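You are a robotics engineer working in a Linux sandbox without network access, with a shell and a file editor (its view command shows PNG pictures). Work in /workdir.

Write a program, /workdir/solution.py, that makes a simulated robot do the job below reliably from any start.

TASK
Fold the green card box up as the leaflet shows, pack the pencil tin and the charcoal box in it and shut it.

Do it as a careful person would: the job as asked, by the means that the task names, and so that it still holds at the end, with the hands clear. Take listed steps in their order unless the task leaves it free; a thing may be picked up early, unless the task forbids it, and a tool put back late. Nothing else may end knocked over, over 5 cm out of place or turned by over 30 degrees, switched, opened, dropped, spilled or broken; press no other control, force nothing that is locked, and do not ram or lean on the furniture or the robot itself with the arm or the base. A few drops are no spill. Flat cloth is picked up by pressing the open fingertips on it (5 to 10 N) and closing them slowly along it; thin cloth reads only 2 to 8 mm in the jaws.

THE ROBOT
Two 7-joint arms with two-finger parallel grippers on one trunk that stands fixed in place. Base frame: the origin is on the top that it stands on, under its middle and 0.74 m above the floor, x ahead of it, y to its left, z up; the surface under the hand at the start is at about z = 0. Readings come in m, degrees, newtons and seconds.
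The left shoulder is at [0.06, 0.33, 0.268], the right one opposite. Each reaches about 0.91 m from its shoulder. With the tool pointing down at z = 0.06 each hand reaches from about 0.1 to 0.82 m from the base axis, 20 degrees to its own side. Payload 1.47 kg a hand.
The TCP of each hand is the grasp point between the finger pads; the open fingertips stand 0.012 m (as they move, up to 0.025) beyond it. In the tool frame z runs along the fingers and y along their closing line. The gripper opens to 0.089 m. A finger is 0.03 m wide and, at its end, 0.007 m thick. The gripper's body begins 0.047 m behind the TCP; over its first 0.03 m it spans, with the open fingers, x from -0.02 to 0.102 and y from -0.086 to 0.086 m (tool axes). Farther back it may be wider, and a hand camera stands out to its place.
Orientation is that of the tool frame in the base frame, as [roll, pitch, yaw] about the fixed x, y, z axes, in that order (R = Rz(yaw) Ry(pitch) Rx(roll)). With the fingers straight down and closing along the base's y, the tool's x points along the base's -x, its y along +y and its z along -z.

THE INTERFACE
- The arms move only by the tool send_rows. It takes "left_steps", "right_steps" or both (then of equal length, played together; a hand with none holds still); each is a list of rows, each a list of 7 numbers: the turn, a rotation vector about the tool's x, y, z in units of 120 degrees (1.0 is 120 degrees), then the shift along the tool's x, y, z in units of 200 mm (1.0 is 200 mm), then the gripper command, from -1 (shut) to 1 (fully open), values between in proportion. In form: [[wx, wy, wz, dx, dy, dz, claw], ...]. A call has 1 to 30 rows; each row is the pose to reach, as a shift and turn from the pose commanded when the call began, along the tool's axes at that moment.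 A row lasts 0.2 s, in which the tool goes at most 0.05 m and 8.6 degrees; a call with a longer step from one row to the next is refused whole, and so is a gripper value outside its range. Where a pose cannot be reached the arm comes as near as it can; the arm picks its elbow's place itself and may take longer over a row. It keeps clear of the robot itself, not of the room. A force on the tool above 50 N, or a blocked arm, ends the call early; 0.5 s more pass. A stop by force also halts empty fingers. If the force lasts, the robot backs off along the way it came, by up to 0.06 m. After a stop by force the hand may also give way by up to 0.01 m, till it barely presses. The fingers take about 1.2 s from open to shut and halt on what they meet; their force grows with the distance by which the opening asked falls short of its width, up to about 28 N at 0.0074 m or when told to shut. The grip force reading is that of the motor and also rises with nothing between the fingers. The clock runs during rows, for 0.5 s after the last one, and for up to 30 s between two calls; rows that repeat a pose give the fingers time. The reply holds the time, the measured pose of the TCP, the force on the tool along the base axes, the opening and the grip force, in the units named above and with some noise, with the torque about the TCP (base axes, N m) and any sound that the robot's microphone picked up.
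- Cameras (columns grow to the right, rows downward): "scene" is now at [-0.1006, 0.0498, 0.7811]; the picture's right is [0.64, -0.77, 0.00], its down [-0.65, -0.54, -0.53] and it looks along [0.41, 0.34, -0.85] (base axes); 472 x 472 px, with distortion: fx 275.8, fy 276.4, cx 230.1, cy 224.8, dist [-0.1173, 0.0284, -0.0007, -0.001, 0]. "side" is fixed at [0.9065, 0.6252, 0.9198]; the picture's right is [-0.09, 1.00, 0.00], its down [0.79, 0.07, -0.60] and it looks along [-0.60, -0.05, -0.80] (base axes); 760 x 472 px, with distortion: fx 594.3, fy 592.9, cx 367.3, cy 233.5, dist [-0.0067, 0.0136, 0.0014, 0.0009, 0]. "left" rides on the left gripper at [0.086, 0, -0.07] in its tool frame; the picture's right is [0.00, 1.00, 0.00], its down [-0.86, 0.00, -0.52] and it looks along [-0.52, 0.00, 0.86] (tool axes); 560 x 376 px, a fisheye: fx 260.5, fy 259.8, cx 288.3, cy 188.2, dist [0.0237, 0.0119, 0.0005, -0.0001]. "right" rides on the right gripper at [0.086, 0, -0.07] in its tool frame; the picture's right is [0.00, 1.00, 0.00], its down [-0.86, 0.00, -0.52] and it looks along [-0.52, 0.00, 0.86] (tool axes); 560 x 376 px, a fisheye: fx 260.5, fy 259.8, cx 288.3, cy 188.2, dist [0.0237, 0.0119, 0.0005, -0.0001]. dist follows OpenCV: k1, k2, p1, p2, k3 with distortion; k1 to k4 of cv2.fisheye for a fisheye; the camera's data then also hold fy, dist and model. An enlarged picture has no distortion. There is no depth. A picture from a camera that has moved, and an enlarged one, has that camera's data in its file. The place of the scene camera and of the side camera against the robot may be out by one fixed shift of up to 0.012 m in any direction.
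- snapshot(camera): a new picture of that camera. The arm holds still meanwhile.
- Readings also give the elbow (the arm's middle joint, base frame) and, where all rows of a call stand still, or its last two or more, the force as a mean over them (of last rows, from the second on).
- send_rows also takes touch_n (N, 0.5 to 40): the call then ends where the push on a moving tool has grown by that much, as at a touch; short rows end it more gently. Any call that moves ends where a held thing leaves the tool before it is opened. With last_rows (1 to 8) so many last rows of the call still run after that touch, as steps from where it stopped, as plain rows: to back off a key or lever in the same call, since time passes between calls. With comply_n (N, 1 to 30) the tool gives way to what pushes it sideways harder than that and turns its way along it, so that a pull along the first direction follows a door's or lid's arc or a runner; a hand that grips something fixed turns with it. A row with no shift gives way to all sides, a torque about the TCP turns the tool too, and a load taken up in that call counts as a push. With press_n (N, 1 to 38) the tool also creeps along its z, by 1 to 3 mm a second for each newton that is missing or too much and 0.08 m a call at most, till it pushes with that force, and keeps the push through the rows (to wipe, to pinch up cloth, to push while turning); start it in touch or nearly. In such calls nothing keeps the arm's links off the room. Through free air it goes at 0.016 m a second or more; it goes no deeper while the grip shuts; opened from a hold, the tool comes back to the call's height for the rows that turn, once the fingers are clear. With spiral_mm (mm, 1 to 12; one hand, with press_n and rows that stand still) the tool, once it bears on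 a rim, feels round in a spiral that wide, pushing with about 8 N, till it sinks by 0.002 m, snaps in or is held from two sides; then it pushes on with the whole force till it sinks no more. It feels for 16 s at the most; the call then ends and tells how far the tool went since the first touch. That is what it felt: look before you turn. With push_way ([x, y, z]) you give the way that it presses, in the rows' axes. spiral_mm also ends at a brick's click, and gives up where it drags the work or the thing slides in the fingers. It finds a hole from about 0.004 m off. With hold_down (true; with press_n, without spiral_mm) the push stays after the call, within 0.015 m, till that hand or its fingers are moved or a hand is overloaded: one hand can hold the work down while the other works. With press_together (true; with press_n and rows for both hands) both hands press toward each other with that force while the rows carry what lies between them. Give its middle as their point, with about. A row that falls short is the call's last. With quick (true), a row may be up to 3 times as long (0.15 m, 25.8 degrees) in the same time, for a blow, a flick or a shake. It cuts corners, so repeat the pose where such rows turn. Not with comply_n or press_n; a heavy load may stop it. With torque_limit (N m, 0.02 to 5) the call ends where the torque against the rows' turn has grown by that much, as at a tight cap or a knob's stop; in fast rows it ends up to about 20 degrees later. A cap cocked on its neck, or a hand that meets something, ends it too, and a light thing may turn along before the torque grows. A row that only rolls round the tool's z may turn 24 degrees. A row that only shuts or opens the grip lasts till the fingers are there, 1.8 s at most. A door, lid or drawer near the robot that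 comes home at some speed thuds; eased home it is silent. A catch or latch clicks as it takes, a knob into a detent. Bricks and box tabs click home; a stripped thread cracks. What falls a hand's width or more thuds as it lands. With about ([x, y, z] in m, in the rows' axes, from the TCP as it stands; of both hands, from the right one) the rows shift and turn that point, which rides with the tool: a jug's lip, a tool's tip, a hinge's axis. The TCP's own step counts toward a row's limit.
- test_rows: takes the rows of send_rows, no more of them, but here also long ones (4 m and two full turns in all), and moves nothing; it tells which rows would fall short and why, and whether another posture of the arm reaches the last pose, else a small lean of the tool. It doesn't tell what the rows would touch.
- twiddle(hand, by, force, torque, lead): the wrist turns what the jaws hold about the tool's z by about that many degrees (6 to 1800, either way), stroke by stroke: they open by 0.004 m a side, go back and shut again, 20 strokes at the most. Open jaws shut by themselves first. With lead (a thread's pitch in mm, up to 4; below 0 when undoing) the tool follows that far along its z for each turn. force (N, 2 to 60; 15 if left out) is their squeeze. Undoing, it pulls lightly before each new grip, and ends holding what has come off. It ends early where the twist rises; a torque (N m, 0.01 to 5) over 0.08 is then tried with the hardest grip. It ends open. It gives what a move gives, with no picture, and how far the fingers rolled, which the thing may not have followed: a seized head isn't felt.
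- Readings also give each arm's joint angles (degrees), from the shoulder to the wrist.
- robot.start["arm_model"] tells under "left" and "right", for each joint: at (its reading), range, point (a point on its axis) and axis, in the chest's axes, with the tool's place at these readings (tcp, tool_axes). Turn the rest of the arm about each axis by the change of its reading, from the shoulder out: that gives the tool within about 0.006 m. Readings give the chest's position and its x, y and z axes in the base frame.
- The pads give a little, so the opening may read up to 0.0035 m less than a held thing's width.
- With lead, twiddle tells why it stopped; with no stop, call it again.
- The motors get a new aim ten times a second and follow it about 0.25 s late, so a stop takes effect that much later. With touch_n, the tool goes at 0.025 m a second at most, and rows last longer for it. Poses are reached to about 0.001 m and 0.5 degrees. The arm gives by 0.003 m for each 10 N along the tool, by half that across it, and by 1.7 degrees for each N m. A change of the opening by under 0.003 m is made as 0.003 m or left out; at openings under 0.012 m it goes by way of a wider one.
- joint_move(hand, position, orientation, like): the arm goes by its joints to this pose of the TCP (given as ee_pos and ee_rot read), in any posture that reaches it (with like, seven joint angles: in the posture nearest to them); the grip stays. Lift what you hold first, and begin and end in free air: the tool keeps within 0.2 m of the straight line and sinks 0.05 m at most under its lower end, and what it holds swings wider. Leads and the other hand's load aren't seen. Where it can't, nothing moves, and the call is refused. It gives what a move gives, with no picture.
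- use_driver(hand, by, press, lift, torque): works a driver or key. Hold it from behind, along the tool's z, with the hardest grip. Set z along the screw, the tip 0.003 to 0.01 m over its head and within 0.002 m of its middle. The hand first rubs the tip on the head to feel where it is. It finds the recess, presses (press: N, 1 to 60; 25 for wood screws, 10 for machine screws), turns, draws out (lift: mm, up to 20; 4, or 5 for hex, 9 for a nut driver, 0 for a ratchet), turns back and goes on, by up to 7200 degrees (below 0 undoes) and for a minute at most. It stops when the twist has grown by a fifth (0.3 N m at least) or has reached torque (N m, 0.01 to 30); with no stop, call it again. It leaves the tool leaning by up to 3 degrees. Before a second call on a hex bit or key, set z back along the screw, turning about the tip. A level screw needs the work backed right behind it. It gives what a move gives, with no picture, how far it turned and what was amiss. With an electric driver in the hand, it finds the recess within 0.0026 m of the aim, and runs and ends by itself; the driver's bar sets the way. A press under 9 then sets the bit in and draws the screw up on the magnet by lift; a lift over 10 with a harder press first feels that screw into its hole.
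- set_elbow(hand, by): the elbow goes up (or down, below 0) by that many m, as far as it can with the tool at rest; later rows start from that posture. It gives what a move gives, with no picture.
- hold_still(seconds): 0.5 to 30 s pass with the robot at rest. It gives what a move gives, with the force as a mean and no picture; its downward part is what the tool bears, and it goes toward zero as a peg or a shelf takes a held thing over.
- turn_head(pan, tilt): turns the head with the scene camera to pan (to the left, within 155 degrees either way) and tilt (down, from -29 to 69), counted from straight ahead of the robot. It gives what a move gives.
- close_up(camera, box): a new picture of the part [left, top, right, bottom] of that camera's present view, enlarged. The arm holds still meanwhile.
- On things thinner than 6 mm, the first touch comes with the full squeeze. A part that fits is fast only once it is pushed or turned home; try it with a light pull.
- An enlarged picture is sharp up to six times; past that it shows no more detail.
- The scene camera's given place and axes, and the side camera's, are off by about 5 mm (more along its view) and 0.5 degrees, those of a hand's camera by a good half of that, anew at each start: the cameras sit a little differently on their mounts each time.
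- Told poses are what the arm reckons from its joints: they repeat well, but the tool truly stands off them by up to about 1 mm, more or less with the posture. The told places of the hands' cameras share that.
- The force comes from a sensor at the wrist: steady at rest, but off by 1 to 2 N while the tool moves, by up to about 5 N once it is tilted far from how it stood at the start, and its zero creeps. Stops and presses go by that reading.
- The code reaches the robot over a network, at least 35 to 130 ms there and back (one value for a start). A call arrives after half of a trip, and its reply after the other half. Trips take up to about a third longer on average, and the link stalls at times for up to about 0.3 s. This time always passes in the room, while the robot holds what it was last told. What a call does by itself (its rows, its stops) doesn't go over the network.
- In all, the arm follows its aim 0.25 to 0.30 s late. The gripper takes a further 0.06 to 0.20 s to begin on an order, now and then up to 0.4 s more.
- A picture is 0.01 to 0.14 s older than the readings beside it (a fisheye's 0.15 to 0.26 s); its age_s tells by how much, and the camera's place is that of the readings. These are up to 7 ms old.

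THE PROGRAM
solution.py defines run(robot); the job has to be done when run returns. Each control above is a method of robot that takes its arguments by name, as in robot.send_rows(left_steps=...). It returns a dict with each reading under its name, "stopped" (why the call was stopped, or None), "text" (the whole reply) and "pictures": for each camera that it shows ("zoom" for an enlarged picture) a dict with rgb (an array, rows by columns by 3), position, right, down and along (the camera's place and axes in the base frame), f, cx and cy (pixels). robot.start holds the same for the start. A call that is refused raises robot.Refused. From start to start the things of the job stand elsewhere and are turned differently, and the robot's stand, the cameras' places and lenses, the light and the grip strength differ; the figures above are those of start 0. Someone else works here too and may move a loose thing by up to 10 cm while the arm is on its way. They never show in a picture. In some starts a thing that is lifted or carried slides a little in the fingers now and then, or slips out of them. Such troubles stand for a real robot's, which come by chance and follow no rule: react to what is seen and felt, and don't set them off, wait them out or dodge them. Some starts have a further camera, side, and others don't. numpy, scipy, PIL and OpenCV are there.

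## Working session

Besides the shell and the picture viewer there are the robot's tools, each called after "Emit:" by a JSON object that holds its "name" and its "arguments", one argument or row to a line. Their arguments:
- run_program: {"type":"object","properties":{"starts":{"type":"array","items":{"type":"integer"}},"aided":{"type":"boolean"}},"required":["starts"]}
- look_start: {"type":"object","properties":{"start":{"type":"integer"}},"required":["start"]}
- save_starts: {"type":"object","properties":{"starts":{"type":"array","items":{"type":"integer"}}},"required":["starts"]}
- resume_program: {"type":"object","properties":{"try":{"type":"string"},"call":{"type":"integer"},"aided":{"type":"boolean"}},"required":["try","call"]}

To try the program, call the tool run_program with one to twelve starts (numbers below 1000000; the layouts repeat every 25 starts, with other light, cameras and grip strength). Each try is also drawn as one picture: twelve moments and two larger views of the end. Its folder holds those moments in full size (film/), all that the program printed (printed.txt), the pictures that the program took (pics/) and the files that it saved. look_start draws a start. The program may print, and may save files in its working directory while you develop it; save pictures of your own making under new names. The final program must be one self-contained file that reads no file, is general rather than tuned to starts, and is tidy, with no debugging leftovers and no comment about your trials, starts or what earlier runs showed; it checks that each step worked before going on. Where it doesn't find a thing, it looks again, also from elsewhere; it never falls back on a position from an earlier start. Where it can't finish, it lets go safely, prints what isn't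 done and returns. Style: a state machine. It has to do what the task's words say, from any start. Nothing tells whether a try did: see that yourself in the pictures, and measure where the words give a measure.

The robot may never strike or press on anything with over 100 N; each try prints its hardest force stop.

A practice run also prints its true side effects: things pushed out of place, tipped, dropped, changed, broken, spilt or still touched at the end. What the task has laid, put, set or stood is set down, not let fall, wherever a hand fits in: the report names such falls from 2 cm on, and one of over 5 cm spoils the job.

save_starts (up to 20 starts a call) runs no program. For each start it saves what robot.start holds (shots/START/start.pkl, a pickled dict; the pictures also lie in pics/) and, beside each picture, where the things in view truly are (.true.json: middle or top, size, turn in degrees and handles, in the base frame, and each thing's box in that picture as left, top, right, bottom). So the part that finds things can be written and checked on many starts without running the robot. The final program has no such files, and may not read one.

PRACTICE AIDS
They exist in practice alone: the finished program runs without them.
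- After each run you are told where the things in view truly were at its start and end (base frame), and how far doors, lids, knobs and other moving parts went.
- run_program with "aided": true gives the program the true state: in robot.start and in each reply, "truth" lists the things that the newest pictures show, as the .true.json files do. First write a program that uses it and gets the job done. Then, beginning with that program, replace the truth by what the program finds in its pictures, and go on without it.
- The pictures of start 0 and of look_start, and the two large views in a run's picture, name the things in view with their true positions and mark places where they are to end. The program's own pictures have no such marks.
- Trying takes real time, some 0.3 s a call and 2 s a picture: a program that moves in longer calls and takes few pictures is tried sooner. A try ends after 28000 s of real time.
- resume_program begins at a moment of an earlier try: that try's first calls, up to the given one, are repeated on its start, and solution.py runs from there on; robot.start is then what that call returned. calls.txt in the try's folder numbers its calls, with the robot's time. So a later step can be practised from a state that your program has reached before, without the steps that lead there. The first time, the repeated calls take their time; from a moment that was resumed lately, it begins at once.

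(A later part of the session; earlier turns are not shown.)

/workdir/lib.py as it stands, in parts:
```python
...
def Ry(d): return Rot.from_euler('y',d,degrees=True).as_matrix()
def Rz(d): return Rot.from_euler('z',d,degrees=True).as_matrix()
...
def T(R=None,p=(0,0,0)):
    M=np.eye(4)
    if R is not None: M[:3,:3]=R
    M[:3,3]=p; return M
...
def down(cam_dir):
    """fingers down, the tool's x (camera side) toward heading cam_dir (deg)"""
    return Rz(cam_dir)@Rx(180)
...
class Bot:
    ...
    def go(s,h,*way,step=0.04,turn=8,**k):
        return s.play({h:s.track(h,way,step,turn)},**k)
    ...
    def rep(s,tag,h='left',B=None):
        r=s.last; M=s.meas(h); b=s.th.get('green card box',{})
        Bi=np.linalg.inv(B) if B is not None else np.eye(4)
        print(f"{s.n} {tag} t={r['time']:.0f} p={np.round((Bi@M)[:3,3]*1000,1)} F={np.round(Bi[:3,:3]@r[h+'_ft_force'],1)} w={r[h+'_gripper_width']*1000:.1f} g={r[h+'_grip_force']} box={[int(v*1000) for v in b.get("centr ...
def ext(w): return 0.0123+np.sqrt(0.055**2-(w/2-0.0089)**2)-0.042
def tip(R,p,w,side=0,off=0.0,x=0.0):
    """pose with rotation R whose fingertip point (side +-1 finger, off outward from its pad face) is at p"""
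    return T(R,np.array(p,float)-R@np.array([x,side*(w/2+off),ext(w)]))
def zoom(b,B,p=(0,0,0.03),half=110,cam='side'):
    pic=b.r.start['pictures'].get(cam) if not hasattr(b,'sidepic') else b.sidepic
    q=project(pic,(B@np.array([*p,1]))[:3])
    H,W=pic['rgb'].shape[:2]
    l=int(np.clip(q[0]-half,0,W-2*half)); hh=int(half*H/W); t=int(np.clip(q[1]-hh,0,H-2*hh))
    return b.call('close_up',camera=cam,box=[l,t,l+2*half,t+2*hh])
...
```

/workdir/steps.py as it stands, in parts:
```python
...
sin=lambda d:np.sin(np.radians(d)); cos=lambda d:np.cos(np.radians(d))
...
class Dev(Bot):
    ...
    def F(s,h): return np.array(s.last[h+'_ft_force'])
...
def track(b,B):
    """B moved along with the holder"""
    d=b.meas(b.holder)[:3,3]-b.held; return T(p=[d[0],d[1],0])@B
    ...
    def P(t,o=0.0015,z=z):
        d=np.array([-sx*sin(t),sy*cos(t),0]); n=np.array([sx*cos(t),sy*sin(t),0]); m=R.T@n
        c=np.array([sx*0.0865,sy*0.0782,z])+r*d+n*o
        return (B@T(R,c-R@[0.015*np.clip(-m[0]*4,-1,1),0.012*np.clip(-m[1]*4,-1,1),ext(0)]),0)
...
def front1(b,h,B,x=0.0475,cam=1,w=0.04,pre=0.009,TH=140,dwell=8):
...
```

```bash
cd /workdir; ls; cat lib.py; cat steps.py; cat solution.py
```

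```text
__pycache__
exp_sides.py
geo.py
kin.py
lib.py
maps.py
mont.py
pics
runs
shots
solution.py
start0
steps.py
tab.py
import numpy as np, cv2, time
from scipy.spatial.transform import Rotation as Rot, Slerp
np.set_printoptions(precision=4,suppress=True,linewidth=200)
def Rx(d): return Rot.from_euler('x',d,degrees=True).as_matrix()
def Ry(d): return Rot.from_euler('y',d,degrees=True).as_matrix()
def Rz(d): return Rot.from_euler('z',d,degrees=True).as_matrix()
def Rax(ax,d): 
    ax=np.array(ax,float); return Rot.from_rotvec(ax/np.linalg.norm(ax)*np.radians(d)).as_matrix()
def T(R=None,p=(0,0,0)):
    M=np.eye(4)
    if R is not None: M[:3,:3]=R
    M[:3,3]=p; return M
def about(ax,d,pt):
    return T(p=pt)@T(Rax(ax,d))@T(p=-np.array(pt,float))
def down(cam_dir):
    """fingers down, the tool's x (camera side) toward heading cam_dir (deg)"""
    return Rz(cam_dir)@Rx(180)
def project(pic,P):
    P=np.asarray(P,float); d=P-np.array(pic['position'])
    x=d@np.array(pic['right']);y=d@np.array(pic['down']);z=d@np.array(pic['along'])
    k=pic.get('dist'); fy=pic.get('fy',pic['f'])
    if pic.get('model')=='fisheye':
        r=np.hypot(x,y)+1e-12; th=np.arctan2(r,z); t2=th*th
        s=th*(1+t2*(k[0]+t2*(k[1]+t2*(k[2]+t2*k[3]))))/r
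        u,v=x*s,y*s; ok=th<1.25
    else:
        ok=z>0.01; z=np.maximum(z,0.01); u,v=x/z,y/z
        if k is not None:
            r2=u*u+v*v; ok&=r2<2; s=1+r2*(k[0]+r2*(k[1]+r2*k[4]))
            u,v=u*s+2*k[2]*u*v+k[3]*(r2+2*u*u),v*s+k[2]*(r2+2*v*v)+2*k[3]*u*v
    return np.where(ok[...,None],np.stack([pic['f']*u+pic['cx'],fy*v+pic['cy']],-1),-1e4)
def ortho(pic,M,xr,yr,res,z=0.003):
    xs=np.arange(xr[0],xr[1],res); ys=np.arange(yr[1],yr[0],-res)
    X,Y=np.meshgrid(xs,ys); P=np.stack([X,Y,np.full_like(X,z)],-1)@M[:3,:3].T+M[:3,3]
    uv=project(pic,P).astype(np.float32)
    return cv2.remap(np.ascontiguousarray(pic['rgb']),uv[...,0],uv[...,1],cv2.INTER_LINEAR)
def loadpic(path):
    import json
    from PIL import Image
    p=json.load(open(path.replace('.png','.json'))); p['rgb']=np.array(Image.open(path).convert('RGB')); return p
def save(name,rgb): cv2.imwrite(name,np.ascontiguousarray(rgb[...,::-1]))
def interp(A,B,s):
    rv=Rot.from_matrix(A[:3,:3].T@B[:3,:3]).as_rotvec()
    return T(A[:3,:3]@Rot.from_rotvec(rv*s).as_matrix(),A[:3,3]+(B[:3,3]-A[:3,3])*s)
def gap(A,B):
    return np.linalg.norm(A[:3,3]-B[:3,3]),np.degrees(Rot.from_matrix(A[:3,:3].T@B[:3,:3]).magnitude())
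def claw(w): return float(np.clip(w/0.089*2-1,-1,1))
class Bot:
    def __init__(s,robot):
        s.r=robot; s.last=robot.start; s.n=0; s.th={}
        s.cmd={h:s.meas(h) for h in('left','right')}
        s.w={h:s.last[h+'_gripper_width'] for h in('left','right')}
        s.note(s.last)
    def note(s,r):
        for t in r.get('truth') or []: s.th[t['name'].replace('green card box ','')]=t
    def meas(s,h): return T(Rot.from_euler('xyz',s.last[h+'_ee_rot'],degrees=True).as_matrix(),s.last[h+'_ee_pos'])
    def call(s,name,**k):
        r=getattr(s.r,name)(**k); s.n+=1; s.note(r)
        if 'left_ee_pos' in r: s.last=r
        return r
    def rows(s,h,poses,ws):
        C=s.cmd[h]; out=[]
        for P,w in zip(poses,ws):
            rv=Rot.from_matrix(C[:3,:3].T@P[:3,:3]).as_rotvec(degrees=True)/120
            d=C[:3,:3].T@(P[:3,3]-C[:3,3])/0.2
            out.append([float(v) for v in (*rv,*d)]+[claw(w)])
        return out
    def play(s,tracks,**k):
        """tracks: hand -> list of (pose,width), one per row"""
        n=len(next(iter(tracks.values()))); i=0; r=None
        while i<n:
            j=min(n,i+30)
            while True:
                a={h+'_steps':s.rows(h,[p for p,w in t[i:j]],[w for p,w in t[i:j]]) for h,t in tracks.items()}
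                if max(np.abs(np.array(v)[:,:6]).max() for v in a.values())<=1 or j==i+1: break
                j-=1
            r=s.call('send_rows',**a,**k)
            for h,t in tracks.items():
                s.cmd[h]=t[j-1][0]; s.w[h]=t[j-1][1]
                if r['stopped'] or 'press_n' in k or 'comply_n' in k: s.cmd[h]=s.meas(h)
            if r['stopped']: return r
            i=j
        return r
    def track(s,h,way,step=0.04,turn=8):
        out=[]; A=s.cmd[h]; w0=s.w[h]
        for it in way:
            B,w=it if isinstance(it,tuple) else (it,w0)
            if B is None: B=A
            d,a=gap(A,B); n=max(1,int(np.ceil(max(d/step,a/turn,abs(w-w0)/0.015)-1e-6)))
            out+=[(interp(A,B,(i+1)/n),w0+(w-w0)*(i+1)/n) for i in range(n)]
            A=B; w0=w
        return out
    def go(s,h,*way,step=0.04,turn=8,**k):
        return s.play({h:s.track(h,way,step,turn)},**k)
    def boxpose(s):
        th=s.th; a=np.radians(th['green card box']['yaw'])
        return T(Rz(np.degrees(a)),[*th['green card box']['centre'][:2],0])
    def angles(s):
        ab=lambda n:''.join(w[0] for w in n.split()).upper()
        return ' '.join(f"{ab(n)}={t['now']:.0f}" for n,t in sorted(s.th.items()) if 'now' in t and abs(t['now'])>0.6)
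    def rep(s,tag,h='left',B=None):
        r=s.last; M=s.meas(h); b=s.th.get('green card box',{})
        Bi=np.linalg.inv(B) if B is not None else np.eye(4)
        print(f"{s.n} {tag} t={r['time']:.0f} p={np.round((Bi@M)[:3,3]*1000,1)} F={np.round(Bi[:3,:3]@r[h+'_ft_force'],1)} w={r[h+'_gripper_width']*1000:.1f} g={r[h+'_grip_force']} box={[int(v*1000) for v in b.get("centre",[])]},{b.get("yaw")},{b.get("tilt")} | {s.angles()}",r['stopped'] or '')
def ext(w): return 0.0123+np.sqrt(0.055**2-(w/2-0.0089)**2)-0.042
def tip(R,p,w,side=0,off=0.0,x=0.0):
    """pose with rotation R whose fingertip point (side +-1 finger, off outward from its pad face) is at p"""
    return T(R,np.array(p,float)-R@np.array([x,side*(w/2+off),ext(w)]))
def zoom(b,B,p=(0,0,0.03),half=110,cam='side'):
    pic=b.r.start['pictures'].get(cam) if not hasattr(b,'sidepic') else b.sidepic
    q=project(pic,(B@np.array([*p,1]))[:3])
    H,W=pic['rgb'].shape[:2]
    l=int(np.clip(q[0]-half,0,W-2*half)); hh=int(half*H/W); t=int(np.clip(q[1]-hh,0,H-2*hh))
    return b.call('close_up',camera=cam,box=[l,t,l+2*half,t+2*hh])
def _chk(s,h,tol=0.006):
    d,a=gap(s.cmd[h],s.meas(h))
    if d>tol or a>4 or (s.last['stopped'] and 'as much as' not in s.last['stopped']):
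        print('NOT REACHED',h,round(d,4),round(a,1),s.last['stopped'],s.last[h+'_joint angles'],s.cmd[h][:3,3],s.meas(h)[:3,3],s.last[h+'_ft_force']); raise SystemExit
Bot.chk=_chk
def _servo(s,h,F,n=4,c=(0.0003,0.0003,0.00035),tol=1.2):
    """shift the commanded pose till the force on the tool (base axes) is F"""
    for i in range(n):
        e=np.array(s.last[h+'_ft_force'])-F
        if np.abs(e).max()<tol: break
        s.go(h,T(p=np.clip(e*c,-0.005,0.005))@s.cmd[h],None)
Bot.servo=_servo
from lib import *
sin=lambda d:np.sin(np.radians(d)); cos=lambda d:np.cos(np.radians(d))
OTHER={'left':'right','right':'left'}
class Dev(Bot):
    holder=None
    def B(s):
        from geo import boxpose
        t=s.th['green card box']; return T(Rz(t['yaw']),[*t['centre'][:2],0])
    def F(s,h): return np.array(s.last[h+'_ft_force'])
def hold(b,h,B,x,y,head,tilt,F=26,high=0.09,k=0.35):
    R=Rz(head)@Ry(-tilt)@down(0); ex=-0.015 if tilt>0 else 0
    P=lambda z:B@tip(R,[x,y,z],0,x=ex)
    b.go(h,(P(high),0),P(0.010)); b.chk(h)
    b.go(h,P(0.004),step=0.003)
    u=B[:3,:3]@Rz(head)@[1,0,0]; way=np.array([0,0,-1])-u*k*sin(2*tilt)
    pw=b.cmd[h][:3,:3].T@way/np.linalg.norm(way)
    b.go(h,*[None]*10,press_n=F,hold_down=True,push_way=[float(v) for v in pw]); b.rep('hold',h,B); b.holder=h; b.held=b.meas(h)[:3,3]
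    if b.last['stopped']: raise SystemExit
def unhold(b,up=0.09):
    h=b.holder; b.holder=None
    b.go(h,T(p=[0,0,up+0.02])@b.cmd[h],None,step=0.02); b.cmd[h]=b.meas(h)
def track(b,B):
    """B moved along with the holder"""
    d=b.meas(b.holder)[:3,3]-b.held; return T(p=[d[0],d[1],0])@B
def fold(b,h,B,Hb,L,TH,cam,w=0.06,tilt=4.5,pre=0.011,out=0.012,high=0.08,first=28,dwell=8,leave=True):
    """Hb: hinge frame in the box, x toward the free edge; cam=+-1 camera toward +-y of it"""
    R=Ry(tilt)@down(90*cam); sB=1 if (R@[0,1,0])[0]>0 else -1
    Hf=track(b,B)@Hb
    P=lambda u,z:(Hf@tip(R,[u,0,z],w,sB),w)
    b.go(h,P(L+out,high)); b.chk(h); b.go(h,P(L+out,0.008)); b.chk(h)
    b.go(h,P(L+out,-0.004),step=0.003,touch_n=1.5)
    z0=(np.linalg.inv(Hf)@b.cmd[h]@[0,sB*w/2,ext(w),1])[2]
    r=L-pre
    at=lambda t:P(r*cos(t)-0.0015*sin(t),z0+(r+0.002)*sin(t))
    enter=lambda:[P(L+0.002,z0),P(L-pre*0.5,z0),P(r,z0)]
    b.go(h,*enter(),*[at(t) for t in np.linspace(0,first,8)],None); b.rep(f'lift z0={z0:.4f}',h,Hf)
    b.go(h,P(L+0.008,z0+r*sin(first)),P(L+0.008,z0+0.0005),None); b.rep('set',h,Hf)
    Hf=track(b,B)@Hb
    b.go(h,*enter(),*[at(t) for t in np.linspace(0,45,9)],None); b.rep('up 45',h,Hf)
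    if np.linalg.norm(b.F(h))<1.5: raise SystemExit
    Hf=track(b,B)@Hb
    b.go(h,*[at(t) for t in np.linspace(45,TH,int((TH-45)/7)+1)[1:]],None); b.rep(f'over {TH}',h,Hf)
    if dwell: b.call('hold_still',seconds=float(dwell)); b.rep('dwelt',h,Hf)
    if not leave: return P
    b.go(h,*[at(t) for t in np.arange(TH-15,89,-15)],at(90),P(0.025,r),P(0.025,high),step=0.02); b.rep('free',h,Hf)
def ear(b,h,B,sx,sy,TH,R,r=0.042,z=0.010,high=0.075,dwell=5):
    """shut fingers sweep the ear about its upright hinge"""
    B=track(b,B)
    def P(t,o=0.0015,z=z):
        d=np.array([-sx*sin(t),sy*cos(t),0]); n=np.array([sx*cos(t),sy*sin(t),0]); m=R.T@n
        c=np.array([sx*0.0865,sy*0.0782,z])+r*d+n*o
        return (B@T(R,c-R@[0.015*np.clip(-m[0]*4,-1,1),0.012*np.clip(-m[1]*4,-1,1),ext(0)]),0)
    b.go(h,P(0,0.02,high)); b.chk(h); b.go(h,P(0,0.02)); b.chk(h)
    b.go(h,*[P(t) for t in np.linspace(0,90,8)],None); b.rep(f'ear 90',h,B)
    b.go(h,*[P(t) for t in np.linspace(90,TH,7)[1:]],*[None]*int(1+dwell*5)); b.rep(f'ear {TH}',h,B)
    b.go(h,*[P(t) for t in np.linspace(TH,80,5)[1:]],P(80,z=high)); b.rep('free',h,B)
def front1(b,h,B,x=0.0475,cam=1,w=0.04,pre=0.009,TH=140,dwell=8):
    Hb=T(Rz(-90),[x,-0.0815,0]); L=0.1055; Hf=track(b,B)@Hb
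    R0=down(90*cam); sB=1 if (R0@[0,1,0])[0]>0 else -1
    P=lambda u,z,tilt=6.5:(Hf@tip(Ry(tilt)@R0,[u,0,z],w,sB),w)
    b.go(h,P(L+0.012,0.1)); b.chk(h); b.go(h,P(L+0.012,0.008)); b.chk(h)
    b.go(h,P(L+0.012,-0.004),step=0.003,touch_n=1.5)
    z0=(np.linalg.inv(Hf)@b.cmd[h]@[0,sB*w/2,ext(w),1])[2]; r=L-pre
    at=lambda t:P(r*cos(t)-0.0015*sin(t),z0+(r+0.002)*sin(t))
    enter=lambda:[P(L+0.002,z0),P(L-pre*0.5,z0),P(r,z0)]
    b.go(h,*enter(),*[at(t) for t in np.linspace(0,25,10)],None); b.rep(f'lift z0={z0:.4f}',h,Hf)
    b.go(h,P(L+0.008,z0+r*sin(25)),P(L+0.008,z0+0.0005),None); b.rep('set',h,Hf)
    Hf=track(b,B)@Hb
    b.go(h,*enter(),*[at(t) for t in np.linspace(0,45,12)],None); b.rep('up 45',h,Hf)
    if np.linalg.norm(b.F(h))<1.0: raise SystemExit
    b.go(h,*[at(t) for t in np.linspace(45,90,8)[1:]],None); b.rep('up 90',h,Hf)
    top=lambda t,r=0.042:P(-0.003-r*sin(t)+0.003*cos(t),0.053+r*cos(t),np.interp(t,[0,90],[6.5,25]))
    for a in range(30,TH+21,30):
        a=min(a,TH); b.go(h,*[top(t) for t in np.linspace(a-30,a,4)[1:]],None); b.rep(f'top {a}',h,Hf); b.chk(h,0.012)
    b.call('hold_still',seconds=float(dwell)); b.rep('dwelt',h,Hf); zoom(b,B,half=130)
    b.go(h,*[top(t) for t in np.arange(TH-15,0,-15)],P(0.03,0.1),P(0.08,0.09)); b.rep('free',h,Hf); zoom(b,B,half=130)
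import sys; sys.path.insert(0,'/workdir')
from steps import *
def run(robot):
    b=Dev(robot); h='left'; b.sidepic=loadpic('/workdir/shots/10/pics/000_side.png')
    B=b.B(); b.holder='right'; b.held=b.meas('right')[:3,3]
    front1(b,h,B)
```

```bash
cd /workdir; cat kin.py; cat geo.py; ls runs | tail -8; ls start0/pics
```

```text
from lib import *
class Arm:
    def __init__(s,start,h):
        m=start['arm_model'][h]; c=np.array(start['chest position']); A=np.array(start['chest axes']).T
        s.q0=np.array(m['at']); s.lim=np.array(m['range'])
        s.pt=np.array(m['point'])@A.T+c; s.ax=np.array(m['axis'])@A.T; s.ax/=np.linalg.norm(s.ax,axis=1)[:,None]
        u,_,v=np.linalg.svd(A@np.array(m['tool_axes']).T); s.M=T(u@v,A@m['tcp']+c)
        s.K=np.array([[[0,-a[2],a[1]],[a[2],0,-a[0]],[-a[1],a[0],0]] for a in s.ax]); s.K2=s.K@s.K
    def fk(s,q):
        d=np.radians(q-s.q0); Rs=np.eye(3)+np.sin(d)[:,None,None]*s.K+(1-np.cos(d))[:,None,None]*s.K2
        R=np.eye(3); p=np.zeros(3); P=[];Ax=[]
        for i in range(7):
            P.append(R@s.pt[i]+p); Ax.append(R@s.ax[i]); R=R@Rs[i]; p=P[-1]-R@s.pt[i]
        return T(R,p)@s.M,np.array(P),np.array(Ax)
    def ik(s,G,q,n=60):
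        q=np.array(q,float)
        for i in range(n):
            M,P,Ax=s.fk(q); e=np.r_[G[:3,3]-M[:3,3],0.3*Rot.from_matrix(G[:3,:3]@M[:3,:3].T).as_rotvec()]
            err=np.linalg.norm(e)
            if err<3e-4: break
            J=np.vstack([np.cross(Ax,M[:3,3]-P).T,0.3*Ax.T])
            dq=J.T@np.linalg.solve(J@J.T+4e-4*np.eye(6),e*min(1,0.08/err))
            q=np.clip(q+np.degrees(dq),s.lim[:,0]+2,s.lim[:,1]-2)
        return q,err
if __name__=='__main__':
    import pickle
    st=pickle.load(open('shots/10/start.pkl','rb')); a=Arm(st,'right')
    print(a.fk(a.q0)[0])
    for tilt in (0,15,30,40,45,50,55,60,70):
        q=a.q0.copy(); out=None
        for d in np.arange(0.5,0.95,0.005):
            R=Rz(68)@Ry(-tilt)@down(0); G=tip(R,[0.06+d*np.cos(np.radians(68)),-0.33+d*np.sin(np.radians(68)),0.003],0)
            q,e=a.ik(G,q,200)
            if e>1e-3: break
            out=(d,np.round(q),np.round(a.fk(q)[1][[3,5],2],3))
        print(tilt,out)
import json,glob,pickle,numpy as np
def truth(s):
    th={}
    for f in glob.glob(f'shots/{s}/pics/*.true.json'):
        for t in json.load(open(f))['things']: th[t['name'].replace('green card box ','')]=t
    return th
def boxpose(th):
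    a=np.radians(th['green card box']['yaw'])
    # refine yaw from pivots
    ps=[('right side','left side',0),('right front ear','left front ear',0),('right back ear','left back ear',0),('back wall','inner wall',np.pi/2)]
    v=0
    for p,q,o in ps:
        if p in th and q in th:
            for k in ('pivot','centre'):
                d=np.array(th[p][k][:2])-th[q][k][:2]
                v=v+complex(*d)*np.exp(-1j*o)
    if v!=0: a=np.angle(v)
    return np.array(th['green card box']['centre'][:2]),a
if __name__=='__main__':
    acc={}
    for s in sorted(int(p.split('/')[1]) for p in glob.glob('shots/*/start.pkl')):
        th=truth(s); c,a=boxpose(th)
        R=np.array([[np.cos(a),np.sin(a)],[-np.sin(a),np.cos(a)]])
        for n,t in th.items():
            if 'moves' in t or n=='inside':
                for k in ('centre','pivot','top'):
                    if k in t: acc.setdefault((n,k),[]).append(R@(np.array(t[k][:2])-c))
                if 'handles' in t: acc.setdefault((n,'handle'),[]).append(R@(np.array(t['handles'][0][:2])-c))
                if 'axis' in t: acc.setdefault((n,'axis'),[]).append(R@(np.array(t['axis'][:2]))/1000)
    for k in sorted(acc): print(k,len(acc[k]),np.round(np.mean(acc[k],0)*1000,1),np.round(np.std(acc[k],0)*1000,1))
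027_start10
028_start10
029_start10
030_start10
031_start10
032_start10
033_start10
034_start10
000_left.json
000_left.png
000_right.json
000_right.png
000_scene.json
000_scene.png
000_side.json
000_side.png
```

View /workdir/shots/10/pics/000_side.png

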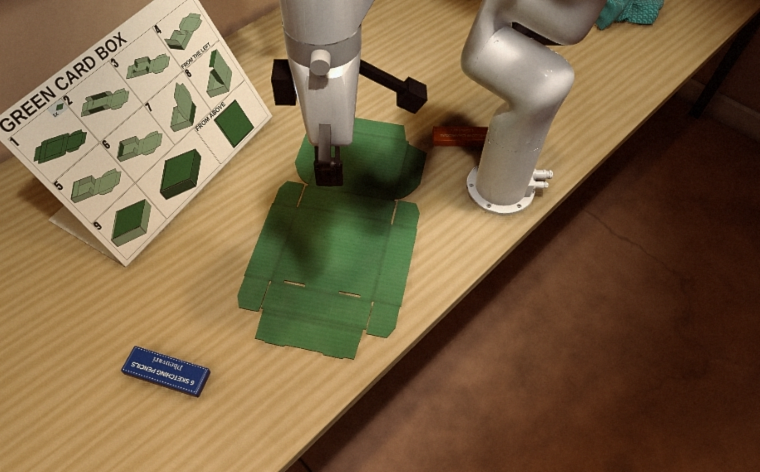

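```bash
cd /workdir; ls runs/034_start10 runs/034_start10/pics runs/033_start10/pics pics; cat runs/034_start10/printed.txt | cut -c1-260; ls /tmp/*.png | head -50
```

```text
pics:

runs/033_start10/pics:
037_zoom.json
037_zoom.png
054_zoom.json
054_zoom.png

runs/034_start10:
calls.txt
film
film.png
printed.txt
solution.py
5 lift z0=0.0006 t=112 p=[74.6  1.  70.3] F=[7.  2.5 2.1] w=40.5 g=3.9 box=[374, 469, 1],167.0,0 | FW=12 IW=12 LBE=-1 LFE=88 LS=76 RBE=-1 RFE=85 RS=80 WT=13 
6 set t=113 p=[96.1  0.3 27.1] F=[-0.3 -0.2  0.4] w=39.1 g=0.1 box=[374, 469, 1],167.0,0 | FW=1 IW=-1 LBE=-1 LFE=88 LS=76 RBE=-1 RFE=85 RS=80 WT=-1 
7 up 45 t=117 p=[50.1  0.3 96.2] F=[-0.2  0.1  0.2] w=39.1 g=0.1 box=[374, 469, 1],167.0,0 | FW=1 IW=-2 LBE=-1 LFE=88 LS=76 RBE=-1 RFE=85 RS=80 WT=3 
/tmp/a.png
/tmp/b.pngls: cannot access 'runs/034_start10/pics': No such file or directory
```

```bash
cd /workdir; python3 - <<'E'
s=open('steps.py').read()
s=s.replace("def front1(b,h,B,x=0.0475,cam=1,w=0.04,pre=0.009,TH=140,dwell=8):","def front1(b,h,B,x=0.0475,cam=1,w=0.04,pre=0.009,TH=140,dwell=8,first=42):")
s=s.replace("*[at(t) for t in np.linspace(0,25,10)],None)","*[at(t) for t in np.linspace(0,first,14)],None)").replace("P(L+0.008,z0+r*sin(25))","P(L+0.008,z0+r*sin(first))")
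open('steps.py','w').write(s)
E
```

```text
(no output)
```

Emit:
{"name": "resume_program", "arguments": {
  "try": "033_start10",
  "call": 39,
  "aided": true
}}

```text
start 10: the program ran to its end; ended at 118 s after 7 calls; force stops 0; side effects: kit box is still touched; picture: runs/035_start10/film.png
truly, at the start (base frame, m): green card box middle [0.368, 0.472, 0.002], turned 168.0 degrees; pencil tin middle [0.614, 0.692, 0.009], turned -17.0 degrees; green card box inside top [0.368, 0.47, 0.003], turned 168.0 degrees; charcoal box middle [0.121, 0.204, 0.009], turned -1.0 degrees; green card box lid flap middle [0.303, 0.175, 0.002], turned to 0.0 degrees (shut 90.0, open 0.0); green card box left lid wing middle [0.422, 0.244, 0.002], turned to 0.0 degrees (shut 90.0, open 0.0); green card box front wall middle [0.391, 0.575, 0.002], turned to -0.0 degrees (shut 90.0, open 0.0); green card box wall top middle [0.397, 0.603, 0.002], turned to -0.0 degrees (shut 90.0, open 0.0); green card box right front ear middle [0.282, 0.6, 0.002], turned to -0.0 degrees (shut 90.0, open 0.0); green card box right side middle [0.259, 0.495, 0.002], turned to 0.0 degrees (shut 90.0, open 0.0); green card box inner wall middle [0.402, 0.629, 0.002], turned to 0.0 degrees (shut 90.0, open 0.0); green card box left front ear middle [0.499, 0.553, 0.002], turned to -0.0 degrees (shut 90.0, open 0.0); green card box left side middle [0.477, 0.448, 0.002], turned to 0.0 degrees (shut 90.0, open 0.0); green card box lid middle [0.324, 0.269, 0.002], turned to 0.0 degrees (shut 90.0, open 0.0); green card box back wall middle [0.345, 0.368, 0.002], turned to -0.0 degrees (shut 90.0, open 0.0); green card box leaflet middle [0.694, 0.276, 0.133],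 turned -121.0 degrees
truly, at the end (base frame, m): green card box middle [0.373, 0.469, 0.001], turned 167.0 degrees; pencil tin middle [0.614, 0.692, 0.009], turned -17.0 degrees; green card box inside top [0.373, 0.468, 0.003], turned 167.0 degrees; charcoal box middle [0.121, 0.204, 0.009], turned -1.0 degrees; green card box back wall middle [0.35, 0.366, 0.002], turned to 0.4 degrees (shut 90.0, open 0.0); green card box right front ear middle [0.33, 0.562, 0.031], turned to 84.9 degrees (shut 90.0, open 0.0); green card box right side middle [0.284, 0.489, 0.026], turned to 79.5 degrees (shut 90.0, open 0.0); green card box right back ear middle [0.261, 0.386, 0.025], turned to -0.8 degrees (shut 90.0, open 0.0); green card box wall top middle [0.403, 0.6, 0.002], turned to 2.6 degrees (shut 90.0, open 0.0); green card box left side middle [0.463, 0.449, 0.025], turned to 76.1 degrees (shut 90.0, open 0.0); green card box left back ear middle [0.441, 0.346, 0.025], turned to -1.3 degrees (shut 90.0, open 0.0); green card box inner wall middle [0.409, 0.627, 0.003], turned to -1.6 degrees (shut 90.0, open 0.0); green card box front wall middle [0.397, 0.573, 0.002], turned to 0.6 degrees (shut 90.0, open 0.0); green card box left front ear middle [0.453, 0.532, 0.032], turned to 88.0 degrees (shut 90.0, open 0.0); green card box lid middle [0.328, 0.267, 0.002], turned to -0.4 degrees (shut 90.0, open 0.0); green card box right lid wing middle [0.229, 0.286, 0.002], turned to -0.0 degrees (shut 90.0, open 0.0)
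truly, parts that move: green card box lid flap turns from 90 (shut) to 0 (open) degrees: 0 at the start, 0 to 0 on the way, 0 at the end; green card box left lid wing turns from 90 (shut) to 0 (open) degrees: 0 at the start, 0 to 0 on the way, 0 at the end; green card box front wall turns from 90 (shut) to 0 (open) degrees: -0 at the start, -0 to 0.6 on the way, 0.6 at the end; green card box wall top turns from 90 (shut) to 0 (open) degrees: -0 at the start, -0 to 2.6 on the way, 2.6 at the end; green card box right front ear turns from 90 (shut) to 0 (open) degrees: -0 at the start, -0 to 85 on the way, 84.9 at the end; green card box right side turns from 90 (shut) to 0 (open) degrees: 0 at the start, 0 to 79.5 on the way, 79.5 at the end; green card box inner wall turns from 90 (shut) to 0 (open) degrees: 0 at the start, -1.6 to 0 on the way, -1.6 at the end; green card box left front ear turns from 90 (shut) to 0 (open) degrees: -0 at the start, -0 to 88.1 on the way, 88 at the end
5 lift z0=0.0006 t=112 p=[53.9  0.3 92.4] F=[-0.1  0.2  0.1] w=38.8 g=0.1 box=[374, 469, 1],167.0,0 | IW=-2 LBE=-1 LFE=88 LS=76 RBE=-1 RFE=85 RS=80 WT=2 
6 set t=114 p=[96.9  0.7 27.3] F=[ 0.2 -0.4  0.4] w=38.8 g=0.0 box=[374, 469, 1],167.0,0 | IW=-2 LBE=-1 LFE=88 LS=76 RBE=-1 RFE=85 RS=80 WT=2 
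7 up 45 t=118 p=[50.2  0.4 96.1] F=[0.  0.4 0. ] w=38.8 g=0.0 box=[373, 469, 1],167.0,0 | IW=-2 LBE=-1 LFE=88 LS=76 RBE=-1 RFE=85 RS=80 WT=3
```

```bash
cd /workdir; python3 - <<'E'
s=open('steps.py').read()
s=s[:s.index('def front1')]
s+='''def front(b,h,B,cam=1,w=0.04,pre=0.011,first=48):
    Hb=T(Rz(-90),[0,-0.0815,0]); L=0.1025; Hf=track(b,B)@Hb
    R0=down(90*cam); sB=1 if (R0@[0,1,0])[0]>0 else -1
    P=lambda u,z,tilt=6.5,w=w,s=1:(Hf@tip(Ry(tilt)@R0,[u,0,z],w,sB*s),w)
    b.go(h,P(L+0.012,0.1)); b.chk(h); b.go(h,P(L+0.012,0.008)); b.chk(h)
    b.go(h,P(L+0.012,-0.004),step=0.003,touch_n=1.5)
    z0=(np.linalg.inv(Hf)@b.cmd[h]@[0,sB*w/2,ext(w),1])[2]
    r=0.05-pre; at=lambda t:P(0.0525+r*cos(t)-0.0015*sin(t),z0+(r+0.002)*sin(t))
    enter=lambda:[P(L+0.002,z0),P(L-pre*0.5,z0),P(L-pre,z0)]
    b.go(h,*enter(),*[at(t) for t in np.linspace(0,24,6)],None); b.rep(f'lift z0={z0:.4f}',h,Hf)
    b.go(h,*[at(t) for t in np.linspace(24,first,6)[1:]],None); b.rep(f'lift',h,Hf)
    b.go(h,P(L+0.008,z0+r*sin(first)),P(L+0.008,z0+0.0005),None); b.rep('set',h,Hf)
    Hf=track(b,B)@Hb; r=L-0.016
    at=lambda t:P(r*cos(t)-0.0015*sin(t),z0+(r+0.002)*sin(t))
    b.go(h,*enter(),at(0),None); b.rep('in',h,Hf)
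    for a in (20,45,90):
        b.go(h,*[at(t) for t in np.linspace(a/2.2 if a>20 else 0,a,8)[1:]],None); b.rep(f'up {a}',h,Hf)
    if np.linalg.norm(b.F(h))<1.0: raise SystemExit
    zoom(b,B,half=130)
    top=lambda t,r=0.034,**k:P(-0.004-r*sin(t)+0.003*cos(t),0.0525+r*cos(t),**k)
    for a in (35,70,105):
        b.go(h,*[top(t) for t in np.linspace(a-35,a,5)[1:]],None); b.rep(f'top {a}',h,Hf); b.chk(h,0.012)
    zoom(b,B,half=130)
    b.go(h,top(105,w=0,tilt=0),None,None); b.rep('shut',h,Hf); b.chk(h,0.012)
    b.go(h,top(80,0.038,w=0,tilt=0),None); b.rep('back',h,Hf)
    b.go(h,top(80,0.038,w=0.05,tilt=0,s=-1),None,None); b.rep('open',h,Hf)
    zoom(b,B,half=130)
    for z in (0.045,0.035,0.022):
        b.go(h,P(0.002,z,0,0.045),None,step=0.005); b.rep(f'down {z}',h,Hf); b.chk(h,0.012)
    zoom(b,B,half=130)
    for w in (0.032,0.02,0.012,0.0):
        b.go(h,P(0.002 if w else -0.003,0.022,0,w),None,None,None); b.rep(f'pinch {w}',h,Hf); print(b.last['text'][-160:] if 'click' in b.last['text'] else '')
    b.go(h,P(0.01,0.022,0,0.03),None,P(0.01,0.1,0,0.03),None); b.rep('free',h,Hf); zoom(b,B,half=130)
'''
open('steps.py','w').write(s)
s=open('solution.py').read().replace('front1','front'); open('solution.py','w').write(s)
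E
```

```text
(no output)
```

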